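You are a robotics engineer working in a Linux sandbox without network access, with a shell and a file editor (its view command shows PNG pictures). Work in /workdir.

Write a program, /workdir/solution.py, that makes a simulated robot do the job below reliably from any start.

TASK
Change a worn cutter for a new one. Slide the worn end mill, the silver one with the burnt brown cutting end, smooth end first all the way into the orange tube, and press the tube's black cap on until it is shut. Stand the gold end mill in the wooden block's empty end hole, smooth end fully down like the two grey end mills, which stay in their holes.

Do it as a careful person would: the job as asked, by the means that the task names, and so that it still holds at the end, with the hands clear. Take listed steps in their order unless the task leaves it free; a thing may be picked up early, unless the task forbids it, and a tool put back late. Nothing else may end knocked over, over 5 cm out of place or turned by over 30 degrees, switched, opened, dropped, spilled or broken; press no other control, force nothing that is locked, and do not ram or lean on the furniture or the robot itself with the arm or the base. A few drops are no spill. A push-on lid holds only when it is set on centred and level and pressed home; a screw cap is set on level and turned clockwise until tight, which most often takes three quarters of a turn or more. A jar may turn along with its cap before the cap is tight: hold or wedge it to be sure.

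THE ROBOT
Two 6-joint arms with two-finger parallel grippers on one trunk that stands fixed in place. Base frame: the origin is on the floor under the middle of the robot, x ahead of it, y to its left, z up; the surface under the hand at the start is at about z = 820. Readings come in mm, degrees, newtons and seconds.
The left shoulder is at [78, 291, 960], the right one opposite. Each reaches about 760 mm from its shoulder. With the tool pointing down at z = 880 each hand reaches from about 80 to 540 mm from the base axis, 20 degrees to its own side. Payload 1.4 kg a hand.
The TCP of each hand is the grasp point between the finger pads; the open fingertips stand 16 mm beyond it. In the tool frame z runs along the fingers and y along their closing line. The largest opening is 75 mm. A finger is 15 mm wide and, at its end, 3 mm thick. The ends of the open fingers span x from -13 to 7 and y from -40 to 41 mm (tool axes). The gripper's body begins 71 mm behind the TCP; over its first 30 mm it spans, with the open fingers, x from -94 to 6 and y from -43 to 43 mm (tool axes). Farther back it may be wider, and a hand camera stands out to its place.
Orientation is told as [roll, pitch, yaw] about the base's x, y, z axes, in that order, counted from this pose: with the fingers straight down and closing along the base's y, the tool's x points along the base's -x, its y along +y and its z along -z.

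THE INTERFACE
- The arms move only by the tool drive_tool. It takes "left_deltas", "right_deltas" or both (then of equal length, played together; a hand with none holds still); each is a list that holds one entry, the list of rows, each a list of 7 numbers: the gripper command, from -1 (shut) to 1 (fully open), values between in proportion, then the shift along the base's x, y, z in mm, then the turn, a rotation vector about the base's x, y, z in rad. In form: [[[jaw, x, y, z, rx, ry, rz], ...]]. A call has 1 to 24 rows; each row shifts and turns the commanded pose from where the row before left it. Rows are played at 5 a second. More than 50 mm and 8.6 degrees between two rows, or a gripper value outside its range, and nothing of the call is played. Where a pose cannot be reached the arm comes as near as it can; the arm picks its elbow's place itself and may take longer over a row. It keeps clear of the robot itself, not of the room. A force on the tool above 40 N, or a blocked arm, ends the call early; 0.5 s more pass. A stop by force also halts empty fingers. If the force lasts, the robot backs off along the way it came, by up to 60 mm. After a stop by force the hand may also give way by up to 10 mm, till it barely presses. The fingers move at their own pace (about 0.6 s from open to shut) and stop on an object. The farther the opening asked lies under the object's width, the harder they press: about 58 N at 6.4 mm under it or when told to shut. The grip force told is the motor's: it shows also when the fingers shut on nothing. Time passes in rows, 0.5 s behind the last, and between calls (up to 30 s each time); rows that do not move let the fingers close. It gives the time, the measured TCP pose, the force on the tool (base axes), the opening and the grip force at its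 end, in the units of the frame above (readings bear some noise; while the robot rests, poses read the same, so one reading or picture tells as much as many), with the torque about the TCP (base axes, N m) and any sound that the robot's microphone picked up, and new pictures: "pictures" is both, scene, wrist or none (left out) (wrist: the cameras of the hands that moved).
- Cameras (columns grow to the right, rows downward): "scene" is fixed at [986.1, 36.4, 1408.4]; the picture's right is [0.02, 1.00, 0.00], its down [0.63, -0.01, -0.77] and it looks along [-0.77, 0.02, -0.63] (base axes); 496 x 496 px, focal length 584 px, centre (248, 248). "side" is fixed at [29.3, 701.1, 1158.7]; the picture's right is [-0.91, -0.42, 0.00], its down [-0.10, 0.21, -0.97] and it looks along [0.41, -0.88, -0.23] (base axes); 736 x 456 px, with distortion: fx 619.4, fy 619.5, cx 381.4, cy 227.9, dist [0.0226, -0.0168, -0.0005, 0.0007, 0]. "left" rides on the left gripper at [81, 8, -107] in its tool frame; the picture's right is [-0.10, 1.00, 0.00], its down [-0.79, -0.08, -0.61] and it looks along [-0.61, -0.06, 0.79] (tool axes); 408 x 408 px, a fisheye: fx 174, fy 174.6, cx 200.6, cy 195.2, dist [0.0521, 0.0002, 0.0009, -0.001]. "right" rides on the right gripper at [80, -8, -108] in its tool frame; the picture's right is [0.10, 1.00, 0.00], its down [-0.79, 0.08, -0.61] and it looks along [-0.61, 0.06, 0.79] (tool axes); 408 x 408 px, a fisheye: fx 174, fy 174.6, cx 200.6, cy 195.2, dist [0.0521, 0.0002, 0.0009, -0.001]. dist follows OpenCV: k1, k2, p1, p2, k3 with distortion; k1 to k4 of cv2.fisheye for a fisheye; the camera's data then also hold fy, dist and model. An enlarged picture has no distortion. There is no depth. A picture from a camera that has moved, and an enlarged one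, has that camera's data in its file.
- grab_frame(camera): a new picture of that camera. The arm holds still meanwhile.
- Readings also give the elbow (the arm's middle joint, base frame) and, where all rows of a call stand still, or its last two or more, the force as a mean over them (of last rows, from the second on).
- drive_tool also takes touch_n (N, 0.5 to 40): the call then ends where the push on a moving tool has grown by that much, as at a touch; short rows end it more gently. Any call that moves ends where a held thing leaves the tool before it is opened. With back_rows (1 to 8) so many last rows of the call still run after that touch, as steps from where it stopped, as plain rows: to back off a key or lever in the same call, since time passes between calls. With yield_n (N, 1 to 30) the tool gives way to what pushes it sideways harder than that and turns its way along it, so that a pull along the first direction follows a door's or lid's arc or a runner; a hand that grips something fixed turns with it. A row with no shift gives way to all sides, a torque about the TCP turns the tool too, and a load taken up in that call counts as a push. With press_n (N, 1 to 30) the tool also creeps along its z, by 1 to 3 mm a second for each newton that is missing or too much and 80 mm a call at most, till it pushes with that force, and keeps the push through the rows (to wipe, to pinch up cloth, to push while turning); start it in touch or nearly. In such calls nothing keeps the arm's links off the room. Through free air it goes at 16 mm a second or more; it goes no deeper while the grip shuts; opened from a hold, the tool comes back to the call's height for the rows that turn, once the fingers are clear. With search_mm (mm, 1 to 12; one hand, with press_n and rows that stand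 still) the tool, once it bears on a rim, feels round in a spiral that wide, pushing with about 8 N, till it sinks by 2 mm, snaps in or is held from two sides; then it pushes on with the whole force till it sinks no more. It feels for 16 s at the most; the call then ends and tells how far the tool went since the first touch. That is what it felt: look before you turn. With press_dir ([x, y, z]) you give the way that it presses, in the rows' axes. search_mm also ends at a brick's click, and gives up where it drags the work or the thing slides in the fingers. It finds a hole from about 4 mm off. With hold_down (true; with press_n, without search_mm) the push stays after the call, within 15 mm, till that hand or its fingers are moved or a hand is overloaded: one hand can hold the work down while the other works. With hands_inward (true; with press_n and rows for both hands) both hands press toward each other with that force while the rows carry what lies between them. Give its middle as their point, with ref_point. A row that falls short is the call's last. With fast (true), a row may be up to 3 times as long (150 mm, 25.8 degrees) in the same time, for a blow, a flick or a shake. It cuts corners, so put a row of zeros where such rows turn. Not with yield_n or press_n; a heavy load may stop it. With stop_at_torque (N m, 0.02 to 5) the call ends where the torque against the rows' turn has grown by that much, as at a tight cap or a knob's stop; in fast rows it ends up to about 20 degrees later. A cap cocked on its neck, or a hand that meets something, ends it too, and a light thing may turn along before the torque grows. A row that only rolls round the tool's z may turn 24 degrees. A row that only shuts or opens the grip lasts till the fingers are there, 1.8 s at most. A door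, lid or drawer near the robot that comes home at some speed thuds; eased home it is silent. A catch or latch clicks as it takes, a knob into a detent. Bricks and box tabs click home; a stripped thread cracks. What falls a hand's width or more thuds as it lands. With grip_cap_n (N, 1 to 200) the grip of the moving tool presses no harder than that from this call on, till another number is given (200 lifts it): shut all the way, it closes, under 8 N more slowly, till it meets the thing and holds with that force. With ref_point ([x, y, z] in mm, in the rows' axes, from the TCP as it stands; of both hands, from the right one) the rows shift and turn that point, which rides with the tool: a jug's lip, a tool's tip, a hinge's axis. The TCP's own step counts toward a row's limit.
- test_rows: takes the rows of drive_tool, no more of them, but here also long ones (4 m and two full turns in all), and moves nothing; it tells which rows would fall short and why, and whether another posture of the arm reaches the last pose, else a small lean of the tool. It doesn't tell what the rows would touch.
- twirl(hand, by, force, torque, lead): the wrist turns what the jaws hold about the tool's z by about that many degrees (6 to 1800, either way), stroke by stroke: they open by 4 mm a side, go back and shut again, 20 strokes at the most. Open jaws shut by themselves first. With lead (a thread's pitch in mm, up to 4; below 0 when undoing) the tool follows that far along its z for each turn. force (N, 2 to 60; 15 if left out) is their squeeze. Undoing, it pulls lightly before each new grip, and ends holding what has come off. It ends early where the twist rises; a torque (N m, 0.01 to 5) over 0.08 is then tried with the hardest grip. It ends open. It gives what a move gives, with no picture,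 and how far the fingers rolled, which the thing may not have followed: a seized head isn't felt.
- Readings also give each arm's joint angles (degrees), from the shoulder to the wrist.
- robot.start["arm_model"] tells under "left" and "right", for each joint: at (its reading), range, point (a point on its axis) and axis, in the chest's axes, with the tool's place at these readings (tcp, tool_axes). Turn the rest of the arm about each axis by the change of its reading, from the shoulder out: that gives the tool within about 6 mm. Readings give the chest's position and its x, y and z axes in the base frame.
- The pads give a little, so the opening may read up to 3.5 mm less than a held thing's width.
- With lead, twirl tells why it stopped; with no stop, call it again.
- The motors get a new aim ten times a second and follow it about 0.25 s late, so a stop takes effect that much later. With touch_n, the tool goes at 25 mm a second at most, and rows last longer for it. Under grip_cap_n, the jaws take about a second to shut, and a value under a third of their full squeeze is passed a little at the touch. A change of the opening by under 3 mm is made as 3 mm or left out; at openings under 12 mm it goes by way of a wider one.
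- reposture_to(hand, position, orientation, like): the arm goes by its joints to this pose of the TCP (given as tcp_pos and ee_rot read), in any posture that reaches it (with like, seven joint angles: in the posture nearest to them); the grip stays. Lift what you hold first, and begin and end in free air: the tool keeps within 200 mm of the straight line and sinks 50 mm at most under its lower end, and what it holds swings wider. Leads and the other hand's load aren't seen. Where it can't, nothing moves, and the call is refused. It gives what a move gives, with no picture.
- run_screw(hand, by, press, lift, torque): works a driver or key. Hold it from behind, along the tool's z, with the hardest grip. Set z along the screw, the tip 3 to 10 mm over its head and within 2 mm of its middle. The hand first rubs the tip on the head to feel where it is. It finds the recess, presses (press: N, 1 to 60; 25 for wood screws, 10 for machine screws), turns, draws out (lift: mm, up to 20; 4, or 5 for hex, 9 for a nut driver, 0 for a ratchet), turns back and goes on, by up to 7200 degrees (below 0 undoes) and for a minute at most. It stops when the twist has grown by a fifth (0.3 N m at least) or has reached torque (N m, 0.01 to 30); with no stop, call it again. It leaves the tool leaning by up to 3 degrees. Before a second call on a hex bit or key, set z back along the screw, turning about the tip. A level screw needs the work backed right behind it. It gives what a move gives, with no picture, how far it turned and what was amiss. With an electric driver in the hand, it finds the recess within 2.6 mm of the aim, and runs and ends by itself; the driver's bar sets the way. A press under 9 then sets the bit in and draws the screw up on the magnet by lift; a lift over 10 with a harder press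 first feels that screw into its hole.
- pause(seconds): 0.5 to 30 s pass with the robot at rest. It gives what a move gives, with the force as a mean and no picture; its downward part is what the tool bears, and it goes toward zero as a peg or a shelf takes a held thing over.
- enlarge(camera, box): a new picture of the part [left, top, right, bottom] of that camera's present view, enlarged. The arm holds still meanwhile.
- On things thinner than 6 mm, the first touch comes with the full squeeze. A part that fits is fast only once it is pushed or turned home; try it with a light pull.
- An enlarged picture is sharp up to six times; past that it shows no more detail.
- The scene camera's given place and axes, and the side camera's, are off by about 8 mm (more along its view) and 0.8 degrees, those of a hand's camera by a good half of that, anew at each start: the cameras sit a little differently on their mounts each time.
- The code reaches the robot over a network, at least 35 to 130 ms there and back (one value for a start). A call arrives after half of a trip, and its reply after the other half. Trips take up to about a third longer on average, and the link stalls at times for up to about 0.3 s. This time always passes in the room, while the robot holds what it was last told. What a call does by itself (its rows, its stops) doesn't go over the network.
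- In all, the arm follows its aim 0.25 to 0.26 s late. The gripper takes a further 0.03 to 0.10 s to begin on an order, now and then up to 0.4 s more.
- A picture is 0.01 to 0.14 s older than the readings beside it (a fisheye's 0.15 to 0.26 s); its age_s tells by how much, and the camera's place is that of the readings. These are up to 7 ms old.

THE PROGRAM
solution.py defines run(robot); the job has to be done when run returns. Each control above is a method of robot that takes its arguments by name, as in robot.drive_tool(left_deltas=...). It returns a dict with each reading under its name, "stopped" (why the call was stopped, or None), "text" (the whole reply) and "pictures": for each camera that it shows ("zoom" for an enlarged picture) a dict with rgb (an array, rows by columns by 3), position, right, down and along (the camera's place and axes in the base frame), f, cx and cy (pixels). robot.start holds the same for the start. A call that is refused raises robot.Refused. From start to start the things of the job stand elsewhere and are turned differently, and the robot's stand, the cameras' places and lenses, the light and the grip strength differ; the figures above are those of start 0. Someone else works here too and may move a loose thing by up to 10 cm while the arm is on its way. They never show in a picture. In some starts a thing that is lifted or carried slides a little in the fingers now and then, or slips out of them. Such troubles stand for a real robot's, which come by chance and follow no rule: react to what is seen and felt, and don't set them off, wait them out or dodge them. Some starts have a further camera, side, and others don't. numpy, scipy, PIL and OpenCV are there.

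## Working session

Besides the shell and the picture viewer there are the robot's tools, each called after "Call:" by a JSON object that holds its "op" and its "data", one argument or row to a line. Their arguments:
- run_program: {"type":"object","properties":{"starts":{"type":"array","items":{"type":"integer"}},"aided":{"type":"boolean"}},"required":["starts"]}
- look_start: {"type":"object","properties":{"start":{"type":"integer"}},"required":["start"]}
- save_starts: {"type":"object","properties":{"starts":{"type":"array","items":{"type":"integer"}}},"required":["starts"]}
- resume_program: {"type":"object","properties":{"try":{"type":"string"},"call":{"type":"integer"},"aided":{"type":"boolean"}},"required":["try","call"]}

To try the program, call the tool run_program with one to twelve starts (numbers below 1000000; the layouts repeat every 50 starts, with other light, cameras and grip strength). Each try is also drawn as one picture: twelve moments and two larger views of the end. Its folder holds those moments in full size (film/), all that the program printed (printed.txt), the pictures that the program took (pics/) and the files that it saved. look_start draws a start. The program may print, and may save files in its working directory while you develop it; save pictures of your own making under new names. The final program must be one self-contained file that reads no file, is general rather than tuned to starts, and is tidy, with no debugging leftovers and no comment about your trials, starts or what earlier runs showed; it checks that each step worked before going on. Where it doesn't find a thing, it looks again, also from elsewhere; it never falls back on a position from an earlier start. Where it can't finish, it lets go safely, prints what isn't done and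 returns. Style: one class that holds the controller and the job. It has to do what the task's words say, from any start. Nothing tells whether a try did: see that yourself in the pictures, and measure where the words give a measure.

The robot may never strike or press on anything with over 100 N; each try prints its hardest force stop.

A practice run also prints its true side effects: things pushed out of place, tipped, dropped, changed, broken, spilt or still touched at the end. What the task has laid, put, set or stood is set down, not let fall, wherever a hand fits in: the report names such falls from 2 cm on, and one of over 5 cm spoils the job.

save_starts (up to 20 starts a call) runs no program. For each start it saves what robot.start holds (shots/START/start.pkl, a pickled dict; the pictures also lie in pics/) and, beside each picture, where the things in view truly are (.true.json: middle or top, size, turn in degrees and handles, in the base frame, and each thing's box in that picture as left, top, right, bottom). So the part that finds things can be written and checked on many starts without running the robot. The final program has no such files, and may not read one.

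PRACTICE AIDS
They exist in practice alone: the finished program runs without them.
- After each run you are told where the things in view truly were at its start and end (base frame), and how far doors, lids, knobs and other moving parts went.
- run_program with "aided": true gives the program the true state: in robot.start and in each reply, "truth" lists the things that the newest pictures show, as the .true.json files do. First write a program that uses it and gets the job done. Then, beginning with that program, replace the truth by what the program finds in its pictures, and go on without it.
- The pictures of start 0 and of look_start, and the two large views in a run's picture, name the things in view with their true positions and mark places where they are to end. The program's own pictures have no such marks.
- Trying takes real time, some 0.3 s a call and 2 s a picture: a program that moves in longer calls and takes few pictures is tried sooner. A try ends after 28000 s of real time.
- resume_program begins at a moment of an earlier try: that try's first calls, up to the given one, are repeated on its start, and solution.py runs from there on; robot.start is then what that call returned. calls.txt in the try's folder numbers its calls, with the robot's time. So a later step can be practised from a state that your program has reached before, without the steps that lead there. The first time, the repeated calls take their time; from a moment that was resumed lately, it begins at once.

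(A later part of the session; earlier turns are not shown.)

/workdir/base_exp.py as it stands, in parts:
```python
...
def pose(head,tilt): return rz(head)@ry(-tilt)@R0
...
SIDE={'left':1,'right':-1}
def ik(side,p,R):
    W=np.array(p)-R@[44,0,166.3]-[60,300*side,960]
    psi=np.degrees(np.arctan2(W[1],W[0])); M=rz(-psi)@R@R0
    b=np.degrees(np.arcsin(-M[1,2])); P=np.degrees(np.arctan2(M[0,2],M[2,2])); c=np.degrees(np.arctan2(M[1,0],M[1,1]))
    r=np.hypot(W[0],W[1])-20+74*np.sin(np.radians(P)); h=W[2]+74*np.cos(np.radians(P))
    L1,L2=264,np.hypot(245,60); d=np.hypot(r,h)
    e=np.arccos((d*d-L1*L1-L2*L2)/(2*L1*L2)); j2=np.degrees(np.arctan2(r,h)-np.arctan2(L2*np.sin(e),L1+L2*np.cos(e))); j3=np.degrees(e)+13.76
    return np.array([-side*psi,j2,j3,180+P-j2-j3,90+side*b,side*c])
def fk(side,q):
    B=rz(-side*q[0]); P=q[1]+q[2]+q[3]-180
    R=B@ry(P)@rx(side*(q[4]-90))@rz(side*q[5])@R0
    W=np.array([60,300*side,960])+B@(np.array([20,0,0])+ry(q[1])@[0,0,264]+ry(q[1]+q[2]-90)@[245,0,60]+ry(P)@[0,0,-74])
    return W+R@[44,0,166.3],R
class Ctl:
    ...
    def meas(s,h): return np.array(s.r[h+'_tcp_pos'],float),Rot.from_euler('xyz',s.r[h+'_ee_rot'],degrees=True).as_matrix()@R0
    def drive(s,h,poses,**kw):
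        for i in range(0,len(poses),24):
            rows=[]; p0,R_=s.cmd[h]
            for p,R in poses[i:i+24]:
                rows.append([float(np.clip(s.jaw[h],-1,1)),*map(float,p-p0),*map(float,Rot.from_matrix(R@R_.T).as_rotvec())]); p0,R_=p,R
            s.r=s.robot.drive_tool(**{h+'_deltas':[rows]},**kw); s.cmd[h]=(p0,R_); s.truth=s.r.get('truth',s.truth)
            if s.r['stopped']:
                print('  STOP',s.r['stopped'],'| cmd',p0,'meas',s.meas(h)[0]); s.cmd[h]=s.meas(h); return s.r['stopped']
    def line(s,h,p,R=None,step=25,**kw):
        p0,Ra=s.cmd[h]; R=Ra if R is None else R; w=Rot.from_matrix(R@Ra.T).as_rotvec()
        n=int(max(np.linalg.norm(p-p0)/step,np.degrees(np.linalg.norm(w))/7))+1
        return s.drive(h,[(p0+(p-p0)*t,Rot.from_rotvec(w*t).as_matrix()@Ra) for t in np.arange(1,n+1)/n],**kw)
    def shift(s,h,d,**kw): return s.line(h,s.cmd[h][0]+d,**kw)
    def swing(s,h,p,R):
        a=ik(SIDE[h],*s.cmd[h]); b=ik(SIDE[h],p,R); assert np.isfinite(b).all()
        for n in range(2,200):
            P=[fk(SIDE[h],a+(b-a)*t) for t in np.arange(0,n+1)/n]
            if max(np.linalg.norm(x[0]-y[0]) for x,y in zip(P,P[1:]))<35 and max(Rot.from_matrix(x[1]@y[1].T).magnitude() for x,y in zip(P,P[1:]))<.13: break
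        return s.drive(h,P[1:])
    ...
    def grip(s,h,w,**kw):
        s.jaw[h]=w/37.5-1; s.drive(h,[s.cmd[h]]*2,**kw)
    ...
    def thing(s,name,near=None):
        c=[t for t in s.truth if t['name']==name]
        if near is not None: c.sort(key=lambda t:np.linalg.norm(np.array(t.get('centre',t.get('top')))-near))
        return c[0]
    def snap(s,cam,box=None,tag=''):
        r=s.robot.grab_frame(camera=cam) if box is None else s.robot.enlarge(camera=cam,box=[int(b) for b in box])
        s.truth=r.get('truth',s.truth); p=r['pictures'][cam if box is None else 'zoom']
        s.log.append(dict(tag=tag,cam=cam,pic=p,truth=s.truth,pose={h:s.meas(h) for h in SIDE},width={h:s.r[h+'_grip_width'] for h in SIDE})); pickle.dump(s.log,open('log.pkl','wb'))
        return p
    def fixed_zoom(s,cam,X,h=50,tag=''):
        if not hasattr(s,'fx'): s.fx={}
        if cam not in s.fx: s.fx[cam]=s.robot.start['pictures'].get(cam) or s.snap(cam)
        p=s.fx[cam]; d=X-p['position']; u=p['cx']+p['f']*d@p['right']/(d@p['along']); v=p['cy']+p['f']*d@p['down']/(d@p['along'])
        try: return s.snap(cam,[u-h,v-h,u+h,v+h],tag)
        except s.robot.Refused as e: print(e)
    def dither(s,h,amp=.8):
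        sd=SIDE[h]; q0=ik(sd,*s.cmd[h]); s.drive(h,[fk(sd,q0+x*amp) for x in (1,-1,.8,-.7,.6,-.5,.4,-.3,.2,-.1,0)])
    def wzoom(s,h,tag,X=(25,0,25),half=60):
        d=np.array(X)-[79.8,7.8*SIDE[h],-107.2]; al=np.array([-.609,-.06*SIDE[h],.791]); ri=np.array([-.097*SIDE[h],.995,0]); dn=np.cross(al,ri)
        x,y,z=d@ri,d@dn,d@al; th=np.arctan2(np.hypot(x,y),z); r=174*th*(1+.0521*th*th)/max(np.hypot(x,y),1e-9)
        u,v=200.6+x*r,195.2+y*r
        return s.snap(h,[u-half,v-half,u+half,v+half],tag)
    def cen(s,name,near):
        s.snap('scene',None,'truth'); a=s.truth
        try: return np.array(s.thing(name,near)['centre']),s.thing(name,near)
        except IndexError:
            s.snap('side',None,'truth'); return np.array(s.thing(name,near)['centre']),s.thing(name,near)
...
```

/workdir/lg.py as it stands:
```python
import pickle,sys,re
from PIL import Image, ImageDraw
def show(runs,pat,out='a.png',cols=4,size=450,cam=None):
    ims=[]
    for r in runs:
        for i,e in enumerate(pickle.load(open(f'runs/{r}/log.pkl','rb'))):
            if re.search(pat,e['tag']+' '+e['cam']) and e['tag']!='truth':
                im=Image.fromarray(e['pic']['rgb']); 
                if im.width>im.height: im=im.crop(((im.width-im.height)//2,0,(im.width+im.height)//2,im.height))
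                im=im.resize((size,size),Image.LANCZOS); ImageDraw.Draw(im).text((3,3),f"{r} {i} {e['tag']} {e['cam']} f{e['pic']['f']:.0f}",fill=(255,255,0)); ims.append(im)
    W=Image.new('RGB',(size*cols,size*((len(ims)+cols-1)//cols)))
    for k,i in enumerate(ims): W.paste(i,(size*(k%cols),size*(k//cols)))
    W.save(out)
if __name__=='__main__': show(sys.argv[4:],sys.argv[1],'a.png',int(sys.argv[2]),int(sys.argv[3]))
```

View /workdir/a.png

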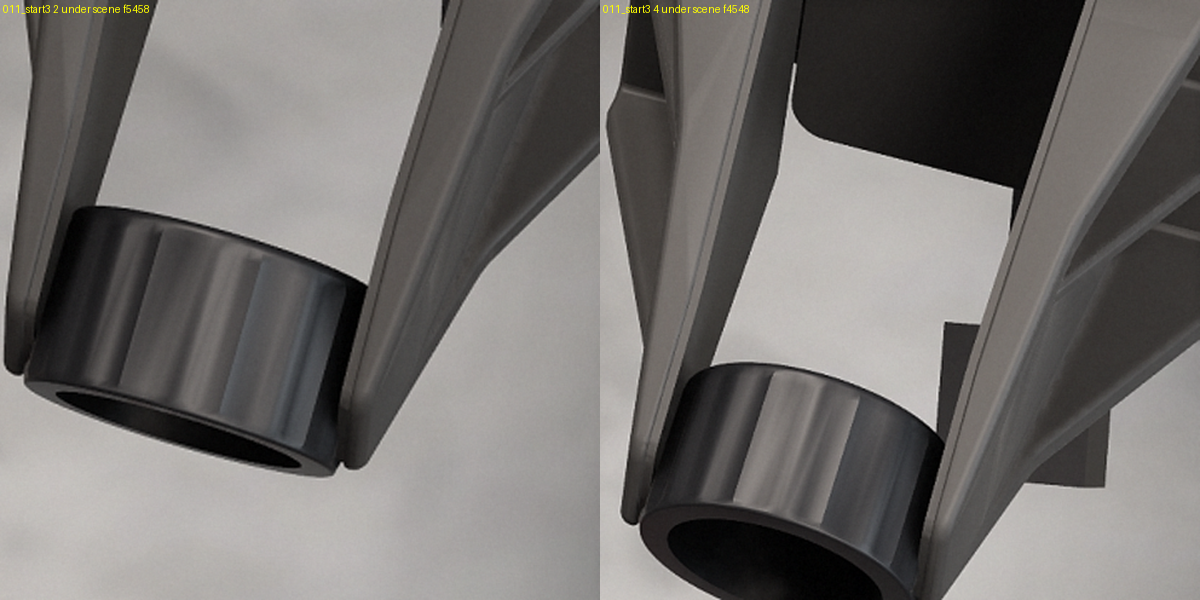

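```bash
cd /workdir && cat >> base_exp.py <<'E'
def jac(sd,q):
    p,R=fk(sd,q); J=np.zeros((6,6))
    for i in range(6):
        d=np.zeros(6); d[i]=1e-3; p2,R2=fk(sd,q+d); J[:3,i]=(p2-p)/np.radians(1e-3)/1000; J[3:,i]=Rot.from_matrix(R2@R.T).as_rotvec()/np.radians(1e-3)
    return J
def extra(r):
    return [l for l in r['text'].split('\n') if not l.startswith(('left_','right_','time_s','chest','left joints','right joints'))]
E
cat base_exp.py > solution.py && cat >> solution.py <<'E'
def run(robot):
    c=Ctl(robot); h='left'; c.jaw[h]=-1
    np.set_printoptions(precision=2,suppress=True,linewidth=200)
    c.fx={'scene':c.snap('scene',None,'truth'),'side':c.snap('side',None,'truth')}
    T=np.array([405,-125,912.])
    def tell(t,pic=True):
        sd=SIDE[h]; q=ik(sd,*c.meas(h)); qc=ik(sd,*c.cmd[h]); x=extra(c.r)
        a=c.cen('tube cap',T)[1]; b=c.thing('end mill tube')
        print(t,'p',c.meas(h)[0],'dq',qc-q,'F',c.r[h+'_wrist_force'],'cap',a['centre'],a['tilt'],a['foot_top_z'],'tube',b['centre'],b['tilt'],x)
        if pic: c.fixed_zoom('side',T,42,str(t))
    for i in range(5):
        c.shift(h,np.array([0,0,-4.])); tell(i,i==4)
    for w in (36,44,60): c.grip(h,w); tell(f'open {w}',w==60)
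    c.shift(h,np.array([0,0,80.])); c.swing(h,np.array([330,200,1020.]),pose(-20,10)); tell('away',False)
    h='right'; c.jaw[h]=-1; a=np.degrees(np.arctan2(T[1]+300,T[0]-60)); R=pose(a,10.4)
    c.swing(h,T+[0,0,70],R); c.line(h,T+[0,0,35]); c.dither(h); tell('above'); c.fixed_zoom('scene',T,42,'above'); c.wzoom(h,'above',(10,0,25),50)
    c.line(h,T+[0,0,20],step=3); tell('near')
    q0=ik(-1,*c.cmd[h]); tau=jac(-1,q0).T@[0,0,-1,0,0,0]; dq=tau/[1.4,1.4,1.4,.1,.1,.1]*[1,1,1,0,0,0]; print(dq)
    for F in (3,6,9,12,15,18,21,24,28,32,15,0):
        c.line(h,*fk(-1,q0+dq*F),step=8); tell(f'F {F}',F in(6,18,32,0))
    c.shift(h,np.array([0,0,60.])); tell('done')
E
```

```text
(no output)
```

Call:
{"op": "resume_program", "data": {
  "try": "010_start3",
  "call": 114,
  "aided": true
}}

```text
start 3: the program crashed; ended at 123 s after 21 calls; force stops 0; side effects: none; picture: runs/012_start3/film.png
truly, at the start (base frame, mm): worn 12 mm end mill middle [344.0, 100.0, 826.0], turned -90.0 degrees; tube top [398.0, -117.0, 824.0], turned -130.0 degrees; end mill tube middle [398.0, -117.0, 866.0], turned -130.0 degrees; 12 mm end mill middle [459.0, 150.0, 826.0], turned -90.0 degrees; fourth block hole top [620.0, 63.0, 828.0], turned -90.0 degrees; tube cap middle [360.0, 10.0, 829.0], turned -90.0 degrees; 12 mm end mill middle [620.0, 177.0, 869.0], turned -90.0 degrees; 12 mm end mill middle [620.0, 101.0, 869.0], turned -50.0 degrees; end mill block middle [620.0, 120.0, 838.0], turned -90.0 degrees; collet nut middle [620.0, 320.0, 927.0], turned -90.0 degrees; collet middle [626.0, -140.0, 844.0], turned -90.0 degrees; collet middle [626.0, -192.0, 844.0], turned -90.0 degrees; collet middle [626.0, -244.0, 844.0], turned -90.0 degrees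; tool holder middle [449.0, 511.0, 1082.0], turned -90.0 degrees; collet chuck middle [620.0, 320.0, 882.0], turned -90.0 degrees; collet tray middle [650.0, -190.0, 829.0], turned -88.0 degrees
truly, at the end (base frame, mm): tube top [405.0, -125.0, 824.0], turned -136.0 degrees; end mill tube middle [405.0, -125.0, 866.0], turned -136.0 degrees; 12 mm end mill middle [459.0, 150.0, 826.0], turned -90.0 degrees; fourth block hole top [620.0, 63.0, 828.0], turned -90.0 degrees; tube cap middle [405.0, -126.0, 908.0], turned -90.0 degrees; collet middle [626.0, -140.0, 844.0], turned -90.0 degrees; collet middle [626.0, -192.0, 844.0], turned -90.0 degrees; collet middle [626.0, -244.0, 844.0], turned -90.0 degrees; collet tray middle [650.0, -190.0, 829.0], turned -88.0 degrees; collet middle [676.0, -140.0, 844.0], turned -90.0 degrees; 12 mm end mill middle [620.0, 101.0, 869.0], turned -50.0 degrees; end mill block middle [620.0, 120.0, 838.0], turned -90.0 degrees; 12 mm end mill middle [620.0, 177.0, 869.0], turned -90.0 degrees; cooling sleeve middle [776.0, -195.0, 845.0], turned -90.0 degrees; measure button middle [625.0, -485.0, 901.0], slid to -0.0 (shut 0.0, open 4.0)
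truly, parts that move: measure button slides from 0 (shut) to 4 (open) mm: -0 at the start, -0 to -0 on the way, -0 at the end
.5, 4.0] cap [407.0, -128.0, 908.0] 1 [898.0, 918.0] tube [406.0, -126.0, 866.0] 2 []
open 36 p [ 403.3 -131.5  923. ] dq [-0.07 -0.62  1.42 -0.2   0.1   0.03] F [0.5, -0.2, -0.3] cap [405.0, -126.0, 908.0] 0 [899.0, 917.0] tube [405.0, -125.0, 866.0] 0 []
open 44 p [ 403.3 -131.5  923. ] dq [-0.07 -0.62  1.42 -0.2   0.1   0.03] F [-0.7, 0.3, -0.1] cap [405.0, -126.0, 908.0] 0 [899.0, 917.0] tube [405.0, -125.0, 866.0] 0 []
open 60 p [ 403.3 -131.5  923. ] dq [-0.07 -0.62  1.42 -0.2   0.1   0.03] F [-0.5, 0.2, 0.1] cap [405.0, -126.0, 908.0] 0 [899.0, 917.0] tube [405.0, -125.0, 866.0] 0 []
solution.py:17: RuntimeWarning: invalid value encountered in arccos
  e=np.arccos((d*d-L1*L1-L2*L2)/(2*L1*L2)); j2=np.degrees(np.arctan2(r,h)-np.arctan2(L2*np.sin(e),L1+L2*np.cos(e))); j3=np.degrees(e)+13.76
  r = _umath_linalg.det(a, signature=signature)
Traceback (most recent call last):
  File "solution.py", line 130, in run
    c.shift(h,np.array([0,0,80.])); c.swing(h,np.array([330,200,1020.]),pose(-20,10)); tell('away',False)
                                    ~~~~~~~^^^^^^^^^^^^^^^^^^^^^^^^^^^^^^^^^^^^^^^^^^
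  File "solution.py", line 47, in swing
    return s.drive(h,P[1:])
           ~~~~~~~^^^^^^^^^
  File "solution.py", line 33, in drive
    rows.append([float(np.clip(s.jaw[h],-1,1)),*map(float,p-p0),*map(float,Rot.from_matrix(R@R_.T).as_rotvec())]); p0,R_=p,R
                                                                           ~~~~~~~~~~~~~~~^^^^^^^^
  File "scipy/spatial/transform/_rotation.pyx", line 1159, in scipy.spatial.transform._rotation.Rotation.from_matrix
numpy.linalg.LinAlgError: SVD did not converge
```

```bash
cd /workdir && head -6 runs/012_start3/printed.txt && sed -i 's/c.shift(h,np.array(\[0,0,80.\])); c.swing(h,np.array(\[330,200,1020.\])/c.shift(h,np.array([0,0,35.])); c.shift(h,np.array([-40,60,30.])); c.swing(h,np.array([330,200,1020.])/' solution.py
```

```text
0 p [ 401.4 -127.9  937.1] dq [-0.02 -0.22  0.49 -0.37 -0.01 -0.02] F [1.0, -1.8, 2.3] cap [405.0, -125.0, 922.0] 2 [913.0, 932.0] tube [405.0, -125.0, 866.0] 0 []
1 p [ 401.3 -127.5  929.8] dq [-0.   -0.4   0.15 -0.15  0.01 -0.01] F [3.6, -3.6, 1.9] cap [404.0, -124.0, 915.0] 2 [905.0, 925.0] tube [405.0, -125.0, 866.0] 0 []
2 p [ 401.2 -127.6  924.2] dq [-0.01 -0.66  0.32 -0.26  0.   -0.02] F [3.9, -4.9, 1.4] cap [404.0, -124.0, 909.0] 2 [900.0, 919.0] tube [405.0, -125.0, 866.0] 0 []
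3 p [ 402.9 -129.7  923. ] dq [-0.02 -0.83  1.07 -0.24 -0.01 -0.01] F [4.0, -6.4, 3.0] cap [406.0, -127.0, 908.0] 2 [898.0, 917.0] tube [405.0, -126.0, 866.0] 1 []
4 p [ 403.6 -131.   922.6] dq [-0.05 -0.69  1.48 -0.29 -0.03 -0.04] F [4.3, -6.5, 4.0] cap [407.0, -128.0, 908.0] 1 [898.0, 918.0] tube [406.0, -126.0, 866.0] 2 []
open 36 p [ 403.3 -131.5  923. ] dq [-0.07 -0.62  1.42 -0.2   0.1   0.03] F [0.5, -0.2, -0.3] cap [405.0, -126.0, 908.0] 0 [899.0, 917.0] tube [405.0, -125.0, 866.0] 0 []
```

Call:
{"op": "resume_program", "data": {
  "try": "010_start3",
  "call": 114,
  "aided": true
}}

```text
start 3: the program ran to its end; ended at 150 s after 65 calls; force stops 0; side effects: none; picture: runs/013_start3/film.png
truly, at the start (base frame, mm): worn 12 mm end mill middle [344.0, 100.0, 826.0], turned -90.0 degrees; tube top [398.0, -117.0, 824.0], turned -130.0 degrees; end mill tube middle [398.0, -117.0, 866.0], turned -130.0 degrees; 12 mm end mill middle [459.0, 150.0, 826.0], turned -90.0 degrees; fourth block hole top [620.0, 63.0, 828.0], turned -90.0 degrees; tube cap middle [360.0, 10.0, 829.0], turned -90.0 degrees; 12 mm end mill middle [620.0, 177.0, 869.0], turned -90.0 degrees; 12 mm end mill middle [620.0, 101.0, 869.0], turned -50.0 degrees; end mill block middle [620.0, 120.0, 838.0], turned -90.0 degrees; collet nut middle [620.0, 320.0, 927.0], turned -90.0 degrees; collet middle [626.0, -140.0, 844.0], turned -90.0 degrees; collet middle [626.0, -192.0, 844.0], turned -90.0 degrees; collet middle [626.0, -244.0, 844.0], turned -90.0 degrees; tool holder middle [449.0, 511.0, 1082.0], turned -90.0 degrees; collet chuck middle [620.0, 320.0, 882.0], turned -90.0 degrees; collet tray middle [650.0, -190.0, 829.0], turned -88.0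 degrees
truly, at the end (base frame, mm): tube top [405.0, -126.0, 824.0], turned -136.0 degrees; end mill tube middle [405.0, -126.0, 866.0], turned -136.0 degrees; 12 mm end mill middle [459.0, 150.0, 826.0], turned -90.0 degrees; fourth block hole top [620.0, 63.0, 828.0], turned -90.0 degrees; tube cap middle [405.0, -126.0, 906.0], turned -90.0 degrees; collet middle [626.0, -140.0, 844.0], turned -90.0 degrees; collet middle [626.0, -192.0, 844.0], turned -90.0 degrees; collet middle [626.0, -244.0, 844.0], turned -90.0 degrees; collet tray middle [650.0, -190.0, 829.0], turned -88.0 degrees; collet middle [676.0, -140.0, 844.0], turned -90.0 degrees; 12 mm end mill middle [620.0, 177.0, 869.0], turned -90.0 degrees; collet nut middle [620.0, 320.0, 927.0], turned -90.0 degrees; tool holder middle [449.0, 511.0, 1082.0], turned -90.0 degrees; 12 mm end mill middle [620.0, 101.0, 869.0], turned -50.0 degrees; collet chuck middle [620.0, 320.0, 882.0], turned -90.0 degrees; end mill block middle [620.0, 120.0, 838.0], turned -90.0 degrees
truly, parts that move: bench scale tare button slides from 0 (shut) to 2 (open) mm: -0 at the start, -0 to -0 on the way, -0 at the end; measure button slides from 0 (shut) to 4 (open) mm: -0 at the start, -0 to -0 on the way, -0 at the end
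-0.15] F [-2.4, -2.0, -1.0] cap [405.0, -125.0, 908.0] 0 [899.0, 917.0] tube [405.0, -125.0, 866.0] 0 []
near p [ 406.  -124.7  936. ] dq [-0.01  0.13  0.72 -0.55 -0.14 -0.2 ] F [1.2, 0.2, 0.6] cap [405.0, -125.0, 908.0] 0 [899.0, 917.0] tube [405.0, -125.0, 866.0] 0 []
[ 0.    0.26  0.18  0.   -0.   -0.  ]
F 3 p [ 404.8 -125.8  932. ] dq [ 0.1   0.71  0.64 -0.23 -0.02 -0.1 ] F [-2.7, -0.3, 2.9] cap [405.0, -125.0, 907.0] 0 [898.0, 917.0] tube [405.0, -125.0, 866.0] 0 []
F 6 p [ 404.6 -126.   931.8] dq [ 0.07  1.46  1.2  -0.31 -0.12 -0.13] F [0.2, 0.9, 5.5] cap [405.0, -126.0, 907.0] 0 [898.0, 917.0] tube [405.0, -125.0, 866.0] 0 []
F 9 p [ 404.  -126.2  930.8] dq [ 0.05  2.27  1.47 -0.16 -0.12 -0.14] F [-0.8, 0.5, 7.1] cap [405.0, -126.0, 907.0] 2 [897.0, 917.0] tube [405.0, -125.0, 866.0] 0 []
F 12 p [ 404.3 -126.2  930. ] dq [ 0.12  2.88  2.08 -0.16 -0.01 -0.08] F [-2.3, -0.4, 10.2] cap [405.0, -125.0, 906.0] 0 [897.0, 915.0] tube [405.0, -125.0, 866.0] 0 ['heard: snap']
F 15 p [ 404.3 -126.2  929.8] dq [ 0.07  3.66  2.58 -0.12 -0.12 -0.12] F [1.6, 2.1, 13.6] cap [405.0, -125.0, 906.0] 0 [897.0, 915.0] tube [405.0, -125.0, 866.0] 0 []
F 18 p [ 404.1 -126.   929.4] dq [-0.01  4.36  3.16 -0.17 -0.22 -0.1 ] F [-0.8, -0.1, 16.1] cap [405.0, -126.0, 906.0] 0 [897.0, 915.0] tube [405.0, -125.0, 866.0] 0 []
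F 21 p [ 404.1 -126.1  929. ] dq [ 0.    5.25  3.46  0.07 -0.22 -0.09] F [-2.6, -1.0, 17.6] cap [405.0, -126.0, 906.0] 0 [897.0, 915.0] tube [405.0, -125.0, 866.0] 0 []
F 24 p [ 404.2 -126.5  928.7] dq [ 0.06  5.95  4.05 -0.   -0.21 -0.04] F [1.8, 1.4, 22.2] cap [405.0, -126.0, 906.0] 0 [897.0, 915.0] tube [405.0, -125.0, 866.0] 0 []
F 28 p [ 403.  -127.1  926.9] dq [ 0.02  6.77  4.68 -0.19 -0.31 -0.08] F [-1.8, -0.7, 24.2] cap [405.0, -126.0, 906.0] 0 [897.0, 915.0] tube [405.0, -126.0, 866.0] 0 []
F 32 p [ 402.2 -127.2  923.1] dq [-0.02  7.31  5.27 -0.15 -0.32 -0.12] F [2.0, 1.9, 28.1] cap [405.0, -126.0, 906.0] 0 [897.0, 915.0] tube [405.0, -126.0, 866.0] 0 []
F 15 p [ 404.3 -126.3  929.6] dq [-0.    3.57  2.67 -0.22 -0.32 -0.1 ] F [-2.5, -0.6, 12.6] cap [405.0, -126.0, 906.0] 0 [897.0, 915.0] tube [405.0, -126.0, 866.0] 0 []
F 0 p [ 404.8 -125.8  931.7] dq [ 0.09 -0.08  0.05 -0.17 -0.   -0.  ] F [3.1, 1.8, 1.2] cap [405.0, -125.0, 906.0] 0 [897.0, 916.0] tube [405.0, -125.0, 866.0] 0 []
done p [ 405.  -124.8  993.4] dq [-0.03  0.25 -0.05  0.1  -0.   -0.02] F [-5.6, -2.5, -2.8] cap [405.0, -126.0, 906.0] 0 [897.0, 915.0] tube [405.0, -126.0, 866.0] 0 []
```

```bash
cd /workdir && cat base_exp.py > solution.py && cat >> solution.py <<'E'
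def run(robot):
    c=Ctl(robot); h='left'; c.jaw[h]=-1
    np.set_printoptions(precision=1,suppress=True,linewidth=200)
    c.fx={'scene':c.snap('scene',None,'truth'),'side':c.snap('side',None,'truth')}
    T=np.array([405,-125,912.])
    def st():
        c.truth=robot.grab_frame(camera='side')['truth']; a=c.thing('tube cap'); b=c.thing('end mill tube')
        return np.array(a['centre']),a['tilt'],np.array(b['centre']),b['tilt']
    R=c.cmd[h][1]
    for off in ((0,0),(1.5,1.2),(2.3,1.9),(3,2.6),(-1.5,-1.2),(-2.3,-1.9),(1.3,-1.5),(2,-2.3),(-1.3,1.5),(-2,2.3),(-3,3.5)):
        for i in range(4):
            C,_,B,_=st(); e=np.r_[B[:2]+off,928]-C
            if np.abs(e[:2]).max()<.8 and abs(e[2])<4: break
            c.shift(h,e*[1,1,.6]); c.dither(h,.5)
        s=f'off {off}: '; p0=c.cmd[h][0].copy()
        for i in range(6):
            c.shift(h,np.array([0,0,-4.])); C,ct,B,bt=st(); s+=f'| {C[0]-B[0]:.0f},{C[1]-B[1]:.0f},{C[2]:.0f} t{bt} '
            if C[2]<912 or bt>3: break
        print(s,'tube',B); c.line(h,p0+[0,0,6]); c.line(h,p0); c.dither(h,.5)
E
```

```text
(no output)
```

Call:
{"op": "resume_program", "data": {
  "try": "010_start3",
  "call": 114,
  "aided": true
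}}

```text
start 3: the program ran to its end; ended at 298 s after 227 calls; force stops 0; side effects: tube/cap is still touched; picture: runs/014_start3/film.png
truly, at the start (base frame, mm): worn 12 mm end mill middle [344.0, 100.0, 826.0], turned -90.0 degrees; tube top [398.0, -117.0, 824.0], turned -130.0 degrees; end mill tube middle [398.0, -117.0, 866.0], turned -130.0 degrees; 12 mm end mill middle [459.0, 150.0, 826.0], turned -90.0 degrees; fourth block hole top [620.0, 63.0, 828.0], turned -90.0 degrees; tube cap middle [360.0, 10.0, 829.0], turned -90.0 degrees; 12 mm end mill middle [620.0, 177.0, 869.0], turned -90.0 degrees; 12 mm end mill middle [620.0, 101.0, 869.0], turned -50.0 degrees; end mill block middle [620.0, 120.0, 838.0], turned -90.0 degrees; collet nut middle [620.0, 320.0, 927.0], turned -90.0 degrees; collet middle [626.0, -140.0, 844.0], turned -90.0 degrees; collet middle [626.0, -192.0, 844.0], turned -90.0 degrees; collet middle [626.0, -244.0, 844.0], turned -90.0 degrees; tool holder middle [449.0, 511.0, 1082.0], turned -90.0 degrees; collet chuck middle [620.0, 320.0, 882.0], turned -90.0 degrees; collet tray middle [650.0, -190.0, 829.0], turned -88.0 degrees
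truly, at the end (base frame, mm): tube top [410.0, -130.0, 824.0], turned -134.0 degrees; end mill tube middle [410.0, -130.0, 866.0], turned -134.0 degrees; 12 mm end mill middle [459.0, 150.0, 826.0], turned -90.0 degrees; fourth block hole top [620.0, 63.0, 828.0], turned -90.0 degrees; tube cap middle [407.0, -125.0, 928.0], turned -90.0 degrees; collet middle [626.0, -140.0, 844.0], turned -90.0 degrees; collet middle [626.0, -192.0, 844.0], turned -90.0 degrees; collet middle [626.0, -244.0, 844.0], turned -90.0 degrees; collet tray middle [650.0, -190.0, 829.0], turned -88.0 degrees; collet middle [676.0, -140.0, 844.0], turned -90.0 degrees; 12 mm end mill middle [620.0, 101.0, 869.0], turned -50.0 degrees; end mill block middle [620.0, 120.0, 838.0], turned -90.0 degrees; 12 mm end mill middle [620.0, 177.0, 869.0], turned -90.0 degrees; cooling sleeve middle [776.0, -195.0, 845.0], turned -90.0 degrees; bench scale tare button middle [764.0, 60.0, 839.0], slid to -0.0 (shut 0.0, open 2.0); measure button middle [625.0, -485.0, 901.0], slid to -0.0 (shut 0.0, open 4.0)
truly, parts that move: bench scale tare button slides from 0 (shut) to 2 (open) mm: -0 at the start, -0 to -0 on the way, -0 at the end; measure button slides from 0 (shut) to 4 (open) mm: -0 at the start, -0 to -0 on the way, -0 at the end
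off (0, 0): | 0,0,923 t0 | 0,0,911 t0  tube [ 405. -125.  866.]
off (1.5, 1.2): | 2,1,925 t0 | 3,0,921 t1 | 3,0,922 t2 | 3,0,922 t3 | 4,-2,922 t4  tube [ 407. -128.  867.]
off (2.3, 1.9): | 3,2,926 t0 | 4,1,922 t1 | 4,2,922 t2 | 4,1,922 t2 | 5,0,922 t3 | 6,0,923 t5  tube [ 408. -129.  867.]
off (3, 2.6): | 2,3,922 t0 | 3,1,922 t2 | 3,1,921 t2 | 4,1,922 t2 | 4,0,922 t4  tube [ 408. -128.  866.]
off (-1.5, -1.2): | -2,-1,925 t0 | -2,-2,921 t1 | -1,-2,921 t1 | -1,-3,921 t2 | 0,-3,921 t3 | 1,-4,922 t4  tube [ 409. -129.  867.]
off (-2.3, -1.9): | -2,-2,927 t0 | -1,-2,921 t0 | -1,-3,921 t1 | 0,-3,921 t3 | 0,-3,921 t2 | 0,-5,922 t4  tube [ 409. -129.  866.]
off (1.3, -1.5): | 1,-1,923 t0 | 2,-3,921 t1 | 2,-3,921 t2 | 2,-3,921 t2 | 2,-4,922 t3 | 3,-5,922 t4  tube [ 409. -131.  866.]
off (2, -2.3): | 2,-2,923 t0 | 2,-3,921 t1 | 2,-3,921 t2 | 3,-4,922 t2 | 4,-3,922 t3 | 5,-5,923 t6  tube [ 411. -133.  867.]
off (-1.3, 1.5): | -1,1,923 t0 | 0,1,921 t1 | 0,0,921 t2 | 0,0,921 t3 | 1,-2,921 t5  tube [ 411. -132.  867.]
off (-2, 2.3): | -2,2,925 t0 | -1,2,921 t1 | 0,1,921 t3 | 0,1,921 t3 | 1,0,921 t5  tube [ 411. -133.  867.]
off (-3, 3.5): | -2,4,924 t0 | -3,4,921 t1 | -2,3,921 t2 | -1,2,921 t4  tube [ 411. -132.  867.]
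```

```bash
cd /workdir && cat base_exp.py > solution.py && cat >> solution.py <<'E'
def run(robot):
    c=Ctl(robot); out={}
    for h,P,R in (('left',np.array([520,120,1000.]),pose(-21,35)),('right',np.array([620,-200,1000.]),pose(10,70))):
        sd=SIDE[h]; c.swing(h,P,R); q0=ik(sd,P,R); L=[]
        sg=np.array([1,1,-1,1,1,1.])
        seq=list(np.arange(0,3,.15))+list(np.arange(3,-1,-.15))+list(np.arange(-1,3,.5))+[0,2,0,2,0,2,0,2,0,2,0]
        for x in seq:
            c.drive(h,[fk(sd,q0+x*sg)]); L.append(np.r_[x,(ik(sd,*c.meas(h))-q0)*sg])
        for i in range(3):
            c.drive(h,[fk(sd,q0)]*3); L.append(np.r_[0,(ik(sd,*c.meas(h))-q0)*sg])
        out[h]=np.array(L)
    pickle.dump(out,open('fr.pkl','wb'))
E
```

```text
(no output)
```

Call:
{"op": "run_program", "data": {
  "starts": [0,1],
  "aided": true
}}

```text
start 0: the program ran to its end; ended at 112 s after 140 calls; force stops 0; side effects: none; picture: runs/015_start0/film.png
truly, at the start (base frame, mm): worn 12 mm end mill middle [344.0, 100.0, 826.0], turned -90.0 degrees; tube top [487.0, 61.0, 824.0], turned -115.0 degrees; end mill tube middle [487.0, 61.0, 866.0], turned -115.0 degrees; 12 mm end mill middle [459.0, 150.0, 826.0], turned -90.0 degrees; fourth block hole top [620.0, 63.0, 828.0], turned -90.0 degrees; tube cap middle [360.0, 10.0, 829.0], turned -90.0 degrees; tool holder middle [362.0, 503.0, 1087.0], turned -90.0 degrees; 12 mm end mill middle [620.0, 177.0, 869.0], turned -90.0 degrees; 12 mm end mill middle [620.0, 101.0, 869.0], turned -50.0 degrees; collet nut middle [620.0, 320.0, 927.0], turned -90.0 degrees; tool holder middle [449.0, 511.0, 1082.0], turned -90.0 degrees; end mill block middle [620.0, 120.0, 838.0], turned -90.0 degrees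; collet chuck middle [620.0, 320.0, 882.0], turned -90.0 degrees; collet middle [626.0, -140.0, 844.0], turned -90.0 degrees; collet middle [626.0, -192.0, 844.0], turned -90.0 degrees; tool holder middle [554.0, 517.0, 1090.0], turned -90.0 degrees
truly, at the end (base frame, mm): worn 12 mm end mill middle [344.0, 100.0, 826.0], turned -90.0 degrees; tube top [487.0, 61.0, 824.0], turned -115.0 degrees; end mill tube middle [487.0, 61.0, 866.0], turned -115.0 degrees; 12 mm end mill middle [459.0, 150.0, 826.0], turned -90.0 degrees; fourth block hole top [620.0, 63.0, 828.0], turned -90.0 degrees; collet middle [626.0, -192.0, 844.0], turned -90.0 degrees; collet middle [626.0, -244.0, 844.0], turned -90.0 degrees; collet middle [626.0, -140.0, 844.0], turned -90.0 degrees; 12 mm end mill middle [620.0, 101.0, 869.0], turned -50.0 degrees; 12 mm end mill middle [620.0, 177.0, 869.0], turned -90.0 degrees; collet middle [676.0, -140.0, 844.0], turned -90.0 degrees; collet tray middle [650.0, -190.0, 829.0], turned -88.0 degrees; end mill block middle [620.0, 120.0, 838.0], turned -90.0 degrees; cooling sleeve middle [776.0, -195.0, 845.0], turned -90.0 degrees; collet nut middle [620.0, 320.0, 927.0], turned -90.0 degrees; collet chuck middle [620.0, 320.0, 882.0], turned -90.0 degrees
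truly, parts that move: bench scale tare button slides from 0 (shut) to 2 (open) mm: -0 at the start, -0 to -0 on the way, -0 at the end

start 1: the program ran to its end; ended at 115 s after 140 calls; force stops 0; side effects: none; picture: runs/015_start1/film.png
truly, at the start (base frame, mm): worn 12 mm end mill middle [343.0, 0.0, 826.0], turned -90.0 degrees; tube top [481.0, -77.0, 824.0], turned -151.0 degrees; end mill tube middle [481.0, -77.0, 866.0], turned -151.0 degrees; 12 mm end mill middle [459.0, 50.0, 826.0], turned -90.0 degrees; fourth block hole top [620.0, -37.0, 828.0], turned -90.0 degrees; tube cap middle [360.0, -90.0, 829.0], turned -90.0 degrees; tool holder middle [362.0, 403.0, 1087.0], turned -90.0 degrees; collet middle [626.0, -240.0, 844.0], turned -90.0 degrees; 12 mm end mill middle [620.0, 1.0, 869.0], turned -50.0 degrees; 12 mm end mill middle [620.0, 77.0, 869.0], turned -90.0 degrees; collet middle [626.0, -292.0, 844.0], turned -90.0 degrees; tool holder middle [449.0, 411.0, 1082.0], turned -90.0 degrees; end mill block middle [620.0, 20.0, 838.0], turned -90.0 degrees; collet nut middle [620.0, 220.0, 927.0], turned -90.0 degrees; collet middle [626.0, -344.0, 844.0], turned -90.0 degrees; collet chuck middle [620.0, 220.0, 882.0], turned -90.0 degrees
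truly, at the end (base frame, mm): worn 12 mm end mill middle [343.0, 0.0, 826.0], turned -90.0 degrees; tube top [481.0, -77.0, 824.0], turned -151.0 degrees; end mill tube middle [481.0, -77.0, 866.0], turned -151.0 degrees; 12 mm end mill middle [459.0, 50.0, 826.0], turned -90.0 degrees; fourth block hole top [620.0, -37.0, 828.0], turned -90.0 degrees; collet middle [626.0, -240.0, 844.0], turned -90.0 degrees; collet middle [676.0, -240.0, 844.0], turned -90.0 degrees; collet nut middle [620.0, 220.0, 927.0], turned -90.0 degrees; collet middle [626.0, -292.0, 844.0], turned -90.0 degrees; 12 mm end mill middle [620.0, 77.0, 869.0], turned -90.0 degrees; collet tray middle [650.0, -290.0, 829.0], turned -88.0 degrees; collet chuck middle [620.0, 220.0, 882.0], turned -90.0 degrees; 12 mm end mill middle [620.0, 1.0, 869.0], turned -50.0 degrees; collet middle [626.0, -344.0, 844.0], turned -90.0 degrees; end mill block middle [620.0, 20.0, 838.0], turned -90.0 degrees; cooling sleeve middle [776.0, -295.0, 845.0], turned -90.0 degrees
truly, parts that move: bench scale tare button slides from 0 (shut) to 2 (open) mm: -0 at the start, -0 to -0 on the way, -0 at the end
```

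```bash
cd /workdir && python -c "import matplotlib; print(matplotlib.__version__)"; cat > plot.py <<'E'
import numpy as np, cv2
COL=[(0,0,220),(0,150,0),(220,0,0),(0,160,200),(200,0,200),(120,120,0),(0,0,0)]
def panel(series,w=400,h=300,title='',xr=None,yr=None,dots=False):
    im=np.full((h,w,3),255,np.uint8); X=np.concatenate([s[0] for s in series]); Y=np.concatenate([s[1] for s in series])
    xr=xr or (X.min(),X.max()+1e-9); yr=yr or (Y.min(),Y.max()+1e-9)
    f=lambda x,y:(int(10+(x-xr[0])/(xr[1]-xr[0])*(w-20)),int(h-10-(y-yr[0])/(yr[1]-yr[0])*(h-30)))
    cv2.line(im,f(xr[0],0),f(xr[1],0),(200,200,200))
    for (x,y),c in zip(series,COL*9):
        P=[f(a,b) for a,b in zip(x,y)]
        if not dots: cv2.polylines(im,[np.array(P)],False,c,1,cv2.LINE_AA)
        for p in P: cv2.circle(im,p,2,c,-1)
    cv2.putText(im,f'{title} x{xr[0]:.3g}..{xr[1]:.3g} y{yr[0]:.3g}..{yr[1]:.3g}',(3,13),0,.42,(0,0,0)); cv2.rectangle(im,(0,0),(w-1,h-1),(150,150,150)); return im
def grid(P,cols,out='a.png'):
    while len(P)%cols: P.append(np.zeros_like(P[0]))
    cv2.imwrite(out,np.vstack([np.hstack(P[i:i+cols]) for i in range(0,len(P),cols)]))
E
python - <<'E'
import pickle,numpy as np
from plot import *
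D=[pickle.load(open(f'runs/015_start{s}/fr.pkl','rb'))[h] for s in(0,1) for h in('left','right')]
grid([panel([(np.arange(len(L)),L[:,j+1]-L[:,0]) for L in D],640,260,f'J{j+1} meas-cmd',yr=(-1.3,1.3)) for j in range(6)],2)
E
```

```text
Traceback (most recent call last):
  File "<string>", line 1, in <module>
    import matplotlib; print(matplotlib.__version__)
    ^^^^^^^^^^^^^^^^^
ModuleNotFoundError: No module named 'matplotlib'
```

View /workdir/a.png

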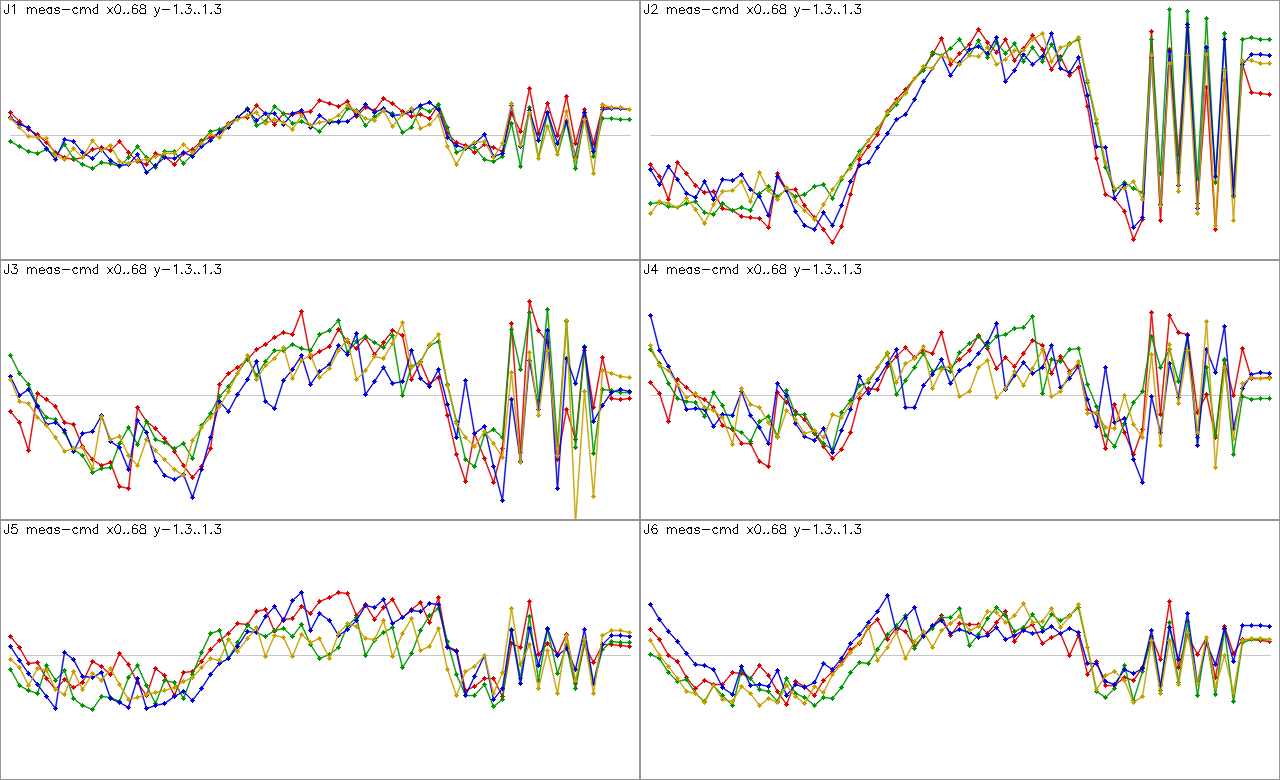

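```bash
cd /workdir && python - <<'E'
import pickle,numpy as np,cv2
ims=[]
for r in('004_start0','010_start3'):
    for i,e in enumerate(pickle.load(open(f'runs/{r}/log.pkl','rb'))):
        p=e['pic']
        if e['cam']=='left': print(r,i,e['tag'],p['rgb'].shape,round(p['f']),round(p['cx']),round(p['cy']),[k for k in p if k not in('rgb','f','cx','cy','position','right','down','along')])
E
cat start0/pics/000_left.json; python lg.py 'left' 4 408 004_start0
```

```text
004_start0 0 hover (408, 408, 3) 174 201 195 ['fy', 'dist', 'model', 'age_s']
004_start0 1 low (408, 408, 3) 174 201 195 ['fy', 'dist', 'model', 'age_s']
004_start0 2  (408, 408, 3) 371 206 274 ['age_s']
004_start0 5 touch (408, 408, 3) 174 201 195 ['fy', 'dist', 'model', 'age_s']
004_start0 7 gripped (408, 408, 3) 174 201 195 ['fy', 'dist', 'model', 'age_s']
004_start0 9 lifted (408, 408, 3) 174 201 195 ['fy', 'dist', 'model', 'age_s']
004_start0 10  (408, 408, 3) 371 206 274 ['age_s']
004_start0 11 turned (408, 408, 3) 174 201 195 ['fy', 'dist', 'model', 'age_s']
004_start0 12 down (408, 408, 3) 174 201 195 ['fy', 'dist', 'model', 'age_s']
004_start0 13 released (408, 408, 3) 174 201 195 ['fy', 'dist', 'model', 'age_s']
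004_start0 14 up (408, 408, 3) 174 201 195 ['fy', 'dist', 'model', 'age_s']
004_start0 15 Bhover (408, 408, 3) 174 201 195 ['fy', 'dist', 'model', 'age_s']
004_start0 16  (408, 408, 3) 314 206 396 ['age_s']
004_start0 17 Blow (408, 408, 3) 174 201 195 ['fy', 'dist', 'model', 'age_s']
004_start0 18  (408, 408, 3) 314 206 396 ['age_s']
004_start0 21 Btouch (408, 408, 3) 174 201 195 ['fy', 'dist', 'model', 'age_s']
004_start0 22 Bgripped (408, 408, 3) 174 201 195 ['fy', 'dist', 'model', 'age_s']
004_start0 23  (408, 408, 3) 314 206 396 ['age_s']
004_start0 26 Blifted (408, 408, 3) 174 201 195 ['fy', 'dist', 'model', 'age_s']
004_start0 27  (408, 408, 3) 314 206 396 ['age_s']
004_start0 28 upright (408, 408, 3) 174 201 195 ['fy', 'dist', 'model', 'age_s']
004_start0 29 over (408, 408, 3) 174 201 195 ['fy', 'dist', 'model', 'age_s']
004_start0 30  (408, 408, 3) 314 206 396 ['age_s']
010_start3 3 cap low (408, 408, 3) 519 210 334 ['age_s']
010_start3 4 cap touch (408, 408, 3) 545 206 240 ['age_s']
010_start3 6 cap held (408, 408, 3) 854 207 257 ['age_s']
010_start3 11 cap over 20 (408, 408, 3) 650 211 329 ['age_s']
010_start3 18 cap over 6 (408, 408, 3) 650 211 329 ['age_s']
010_start3 23 cap touch (408, 408, 3) 650 211 329 ['age_s']
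{"position": [212.0, 168.2, 1129.1], "right": [0.0988, 0.9951, -0.0008], "down": [0.7771, -0.0766, 0.6246], "along": [0.6215, -0.0623, -0.7809], "f": 174.0, "cx": 200.6, "cy": 195.2, "fy": 174.6, "dist": [0.0521, 0.0002, 0.0009, -0.001], "model": "fisheye", "age_s": 0.248}
```

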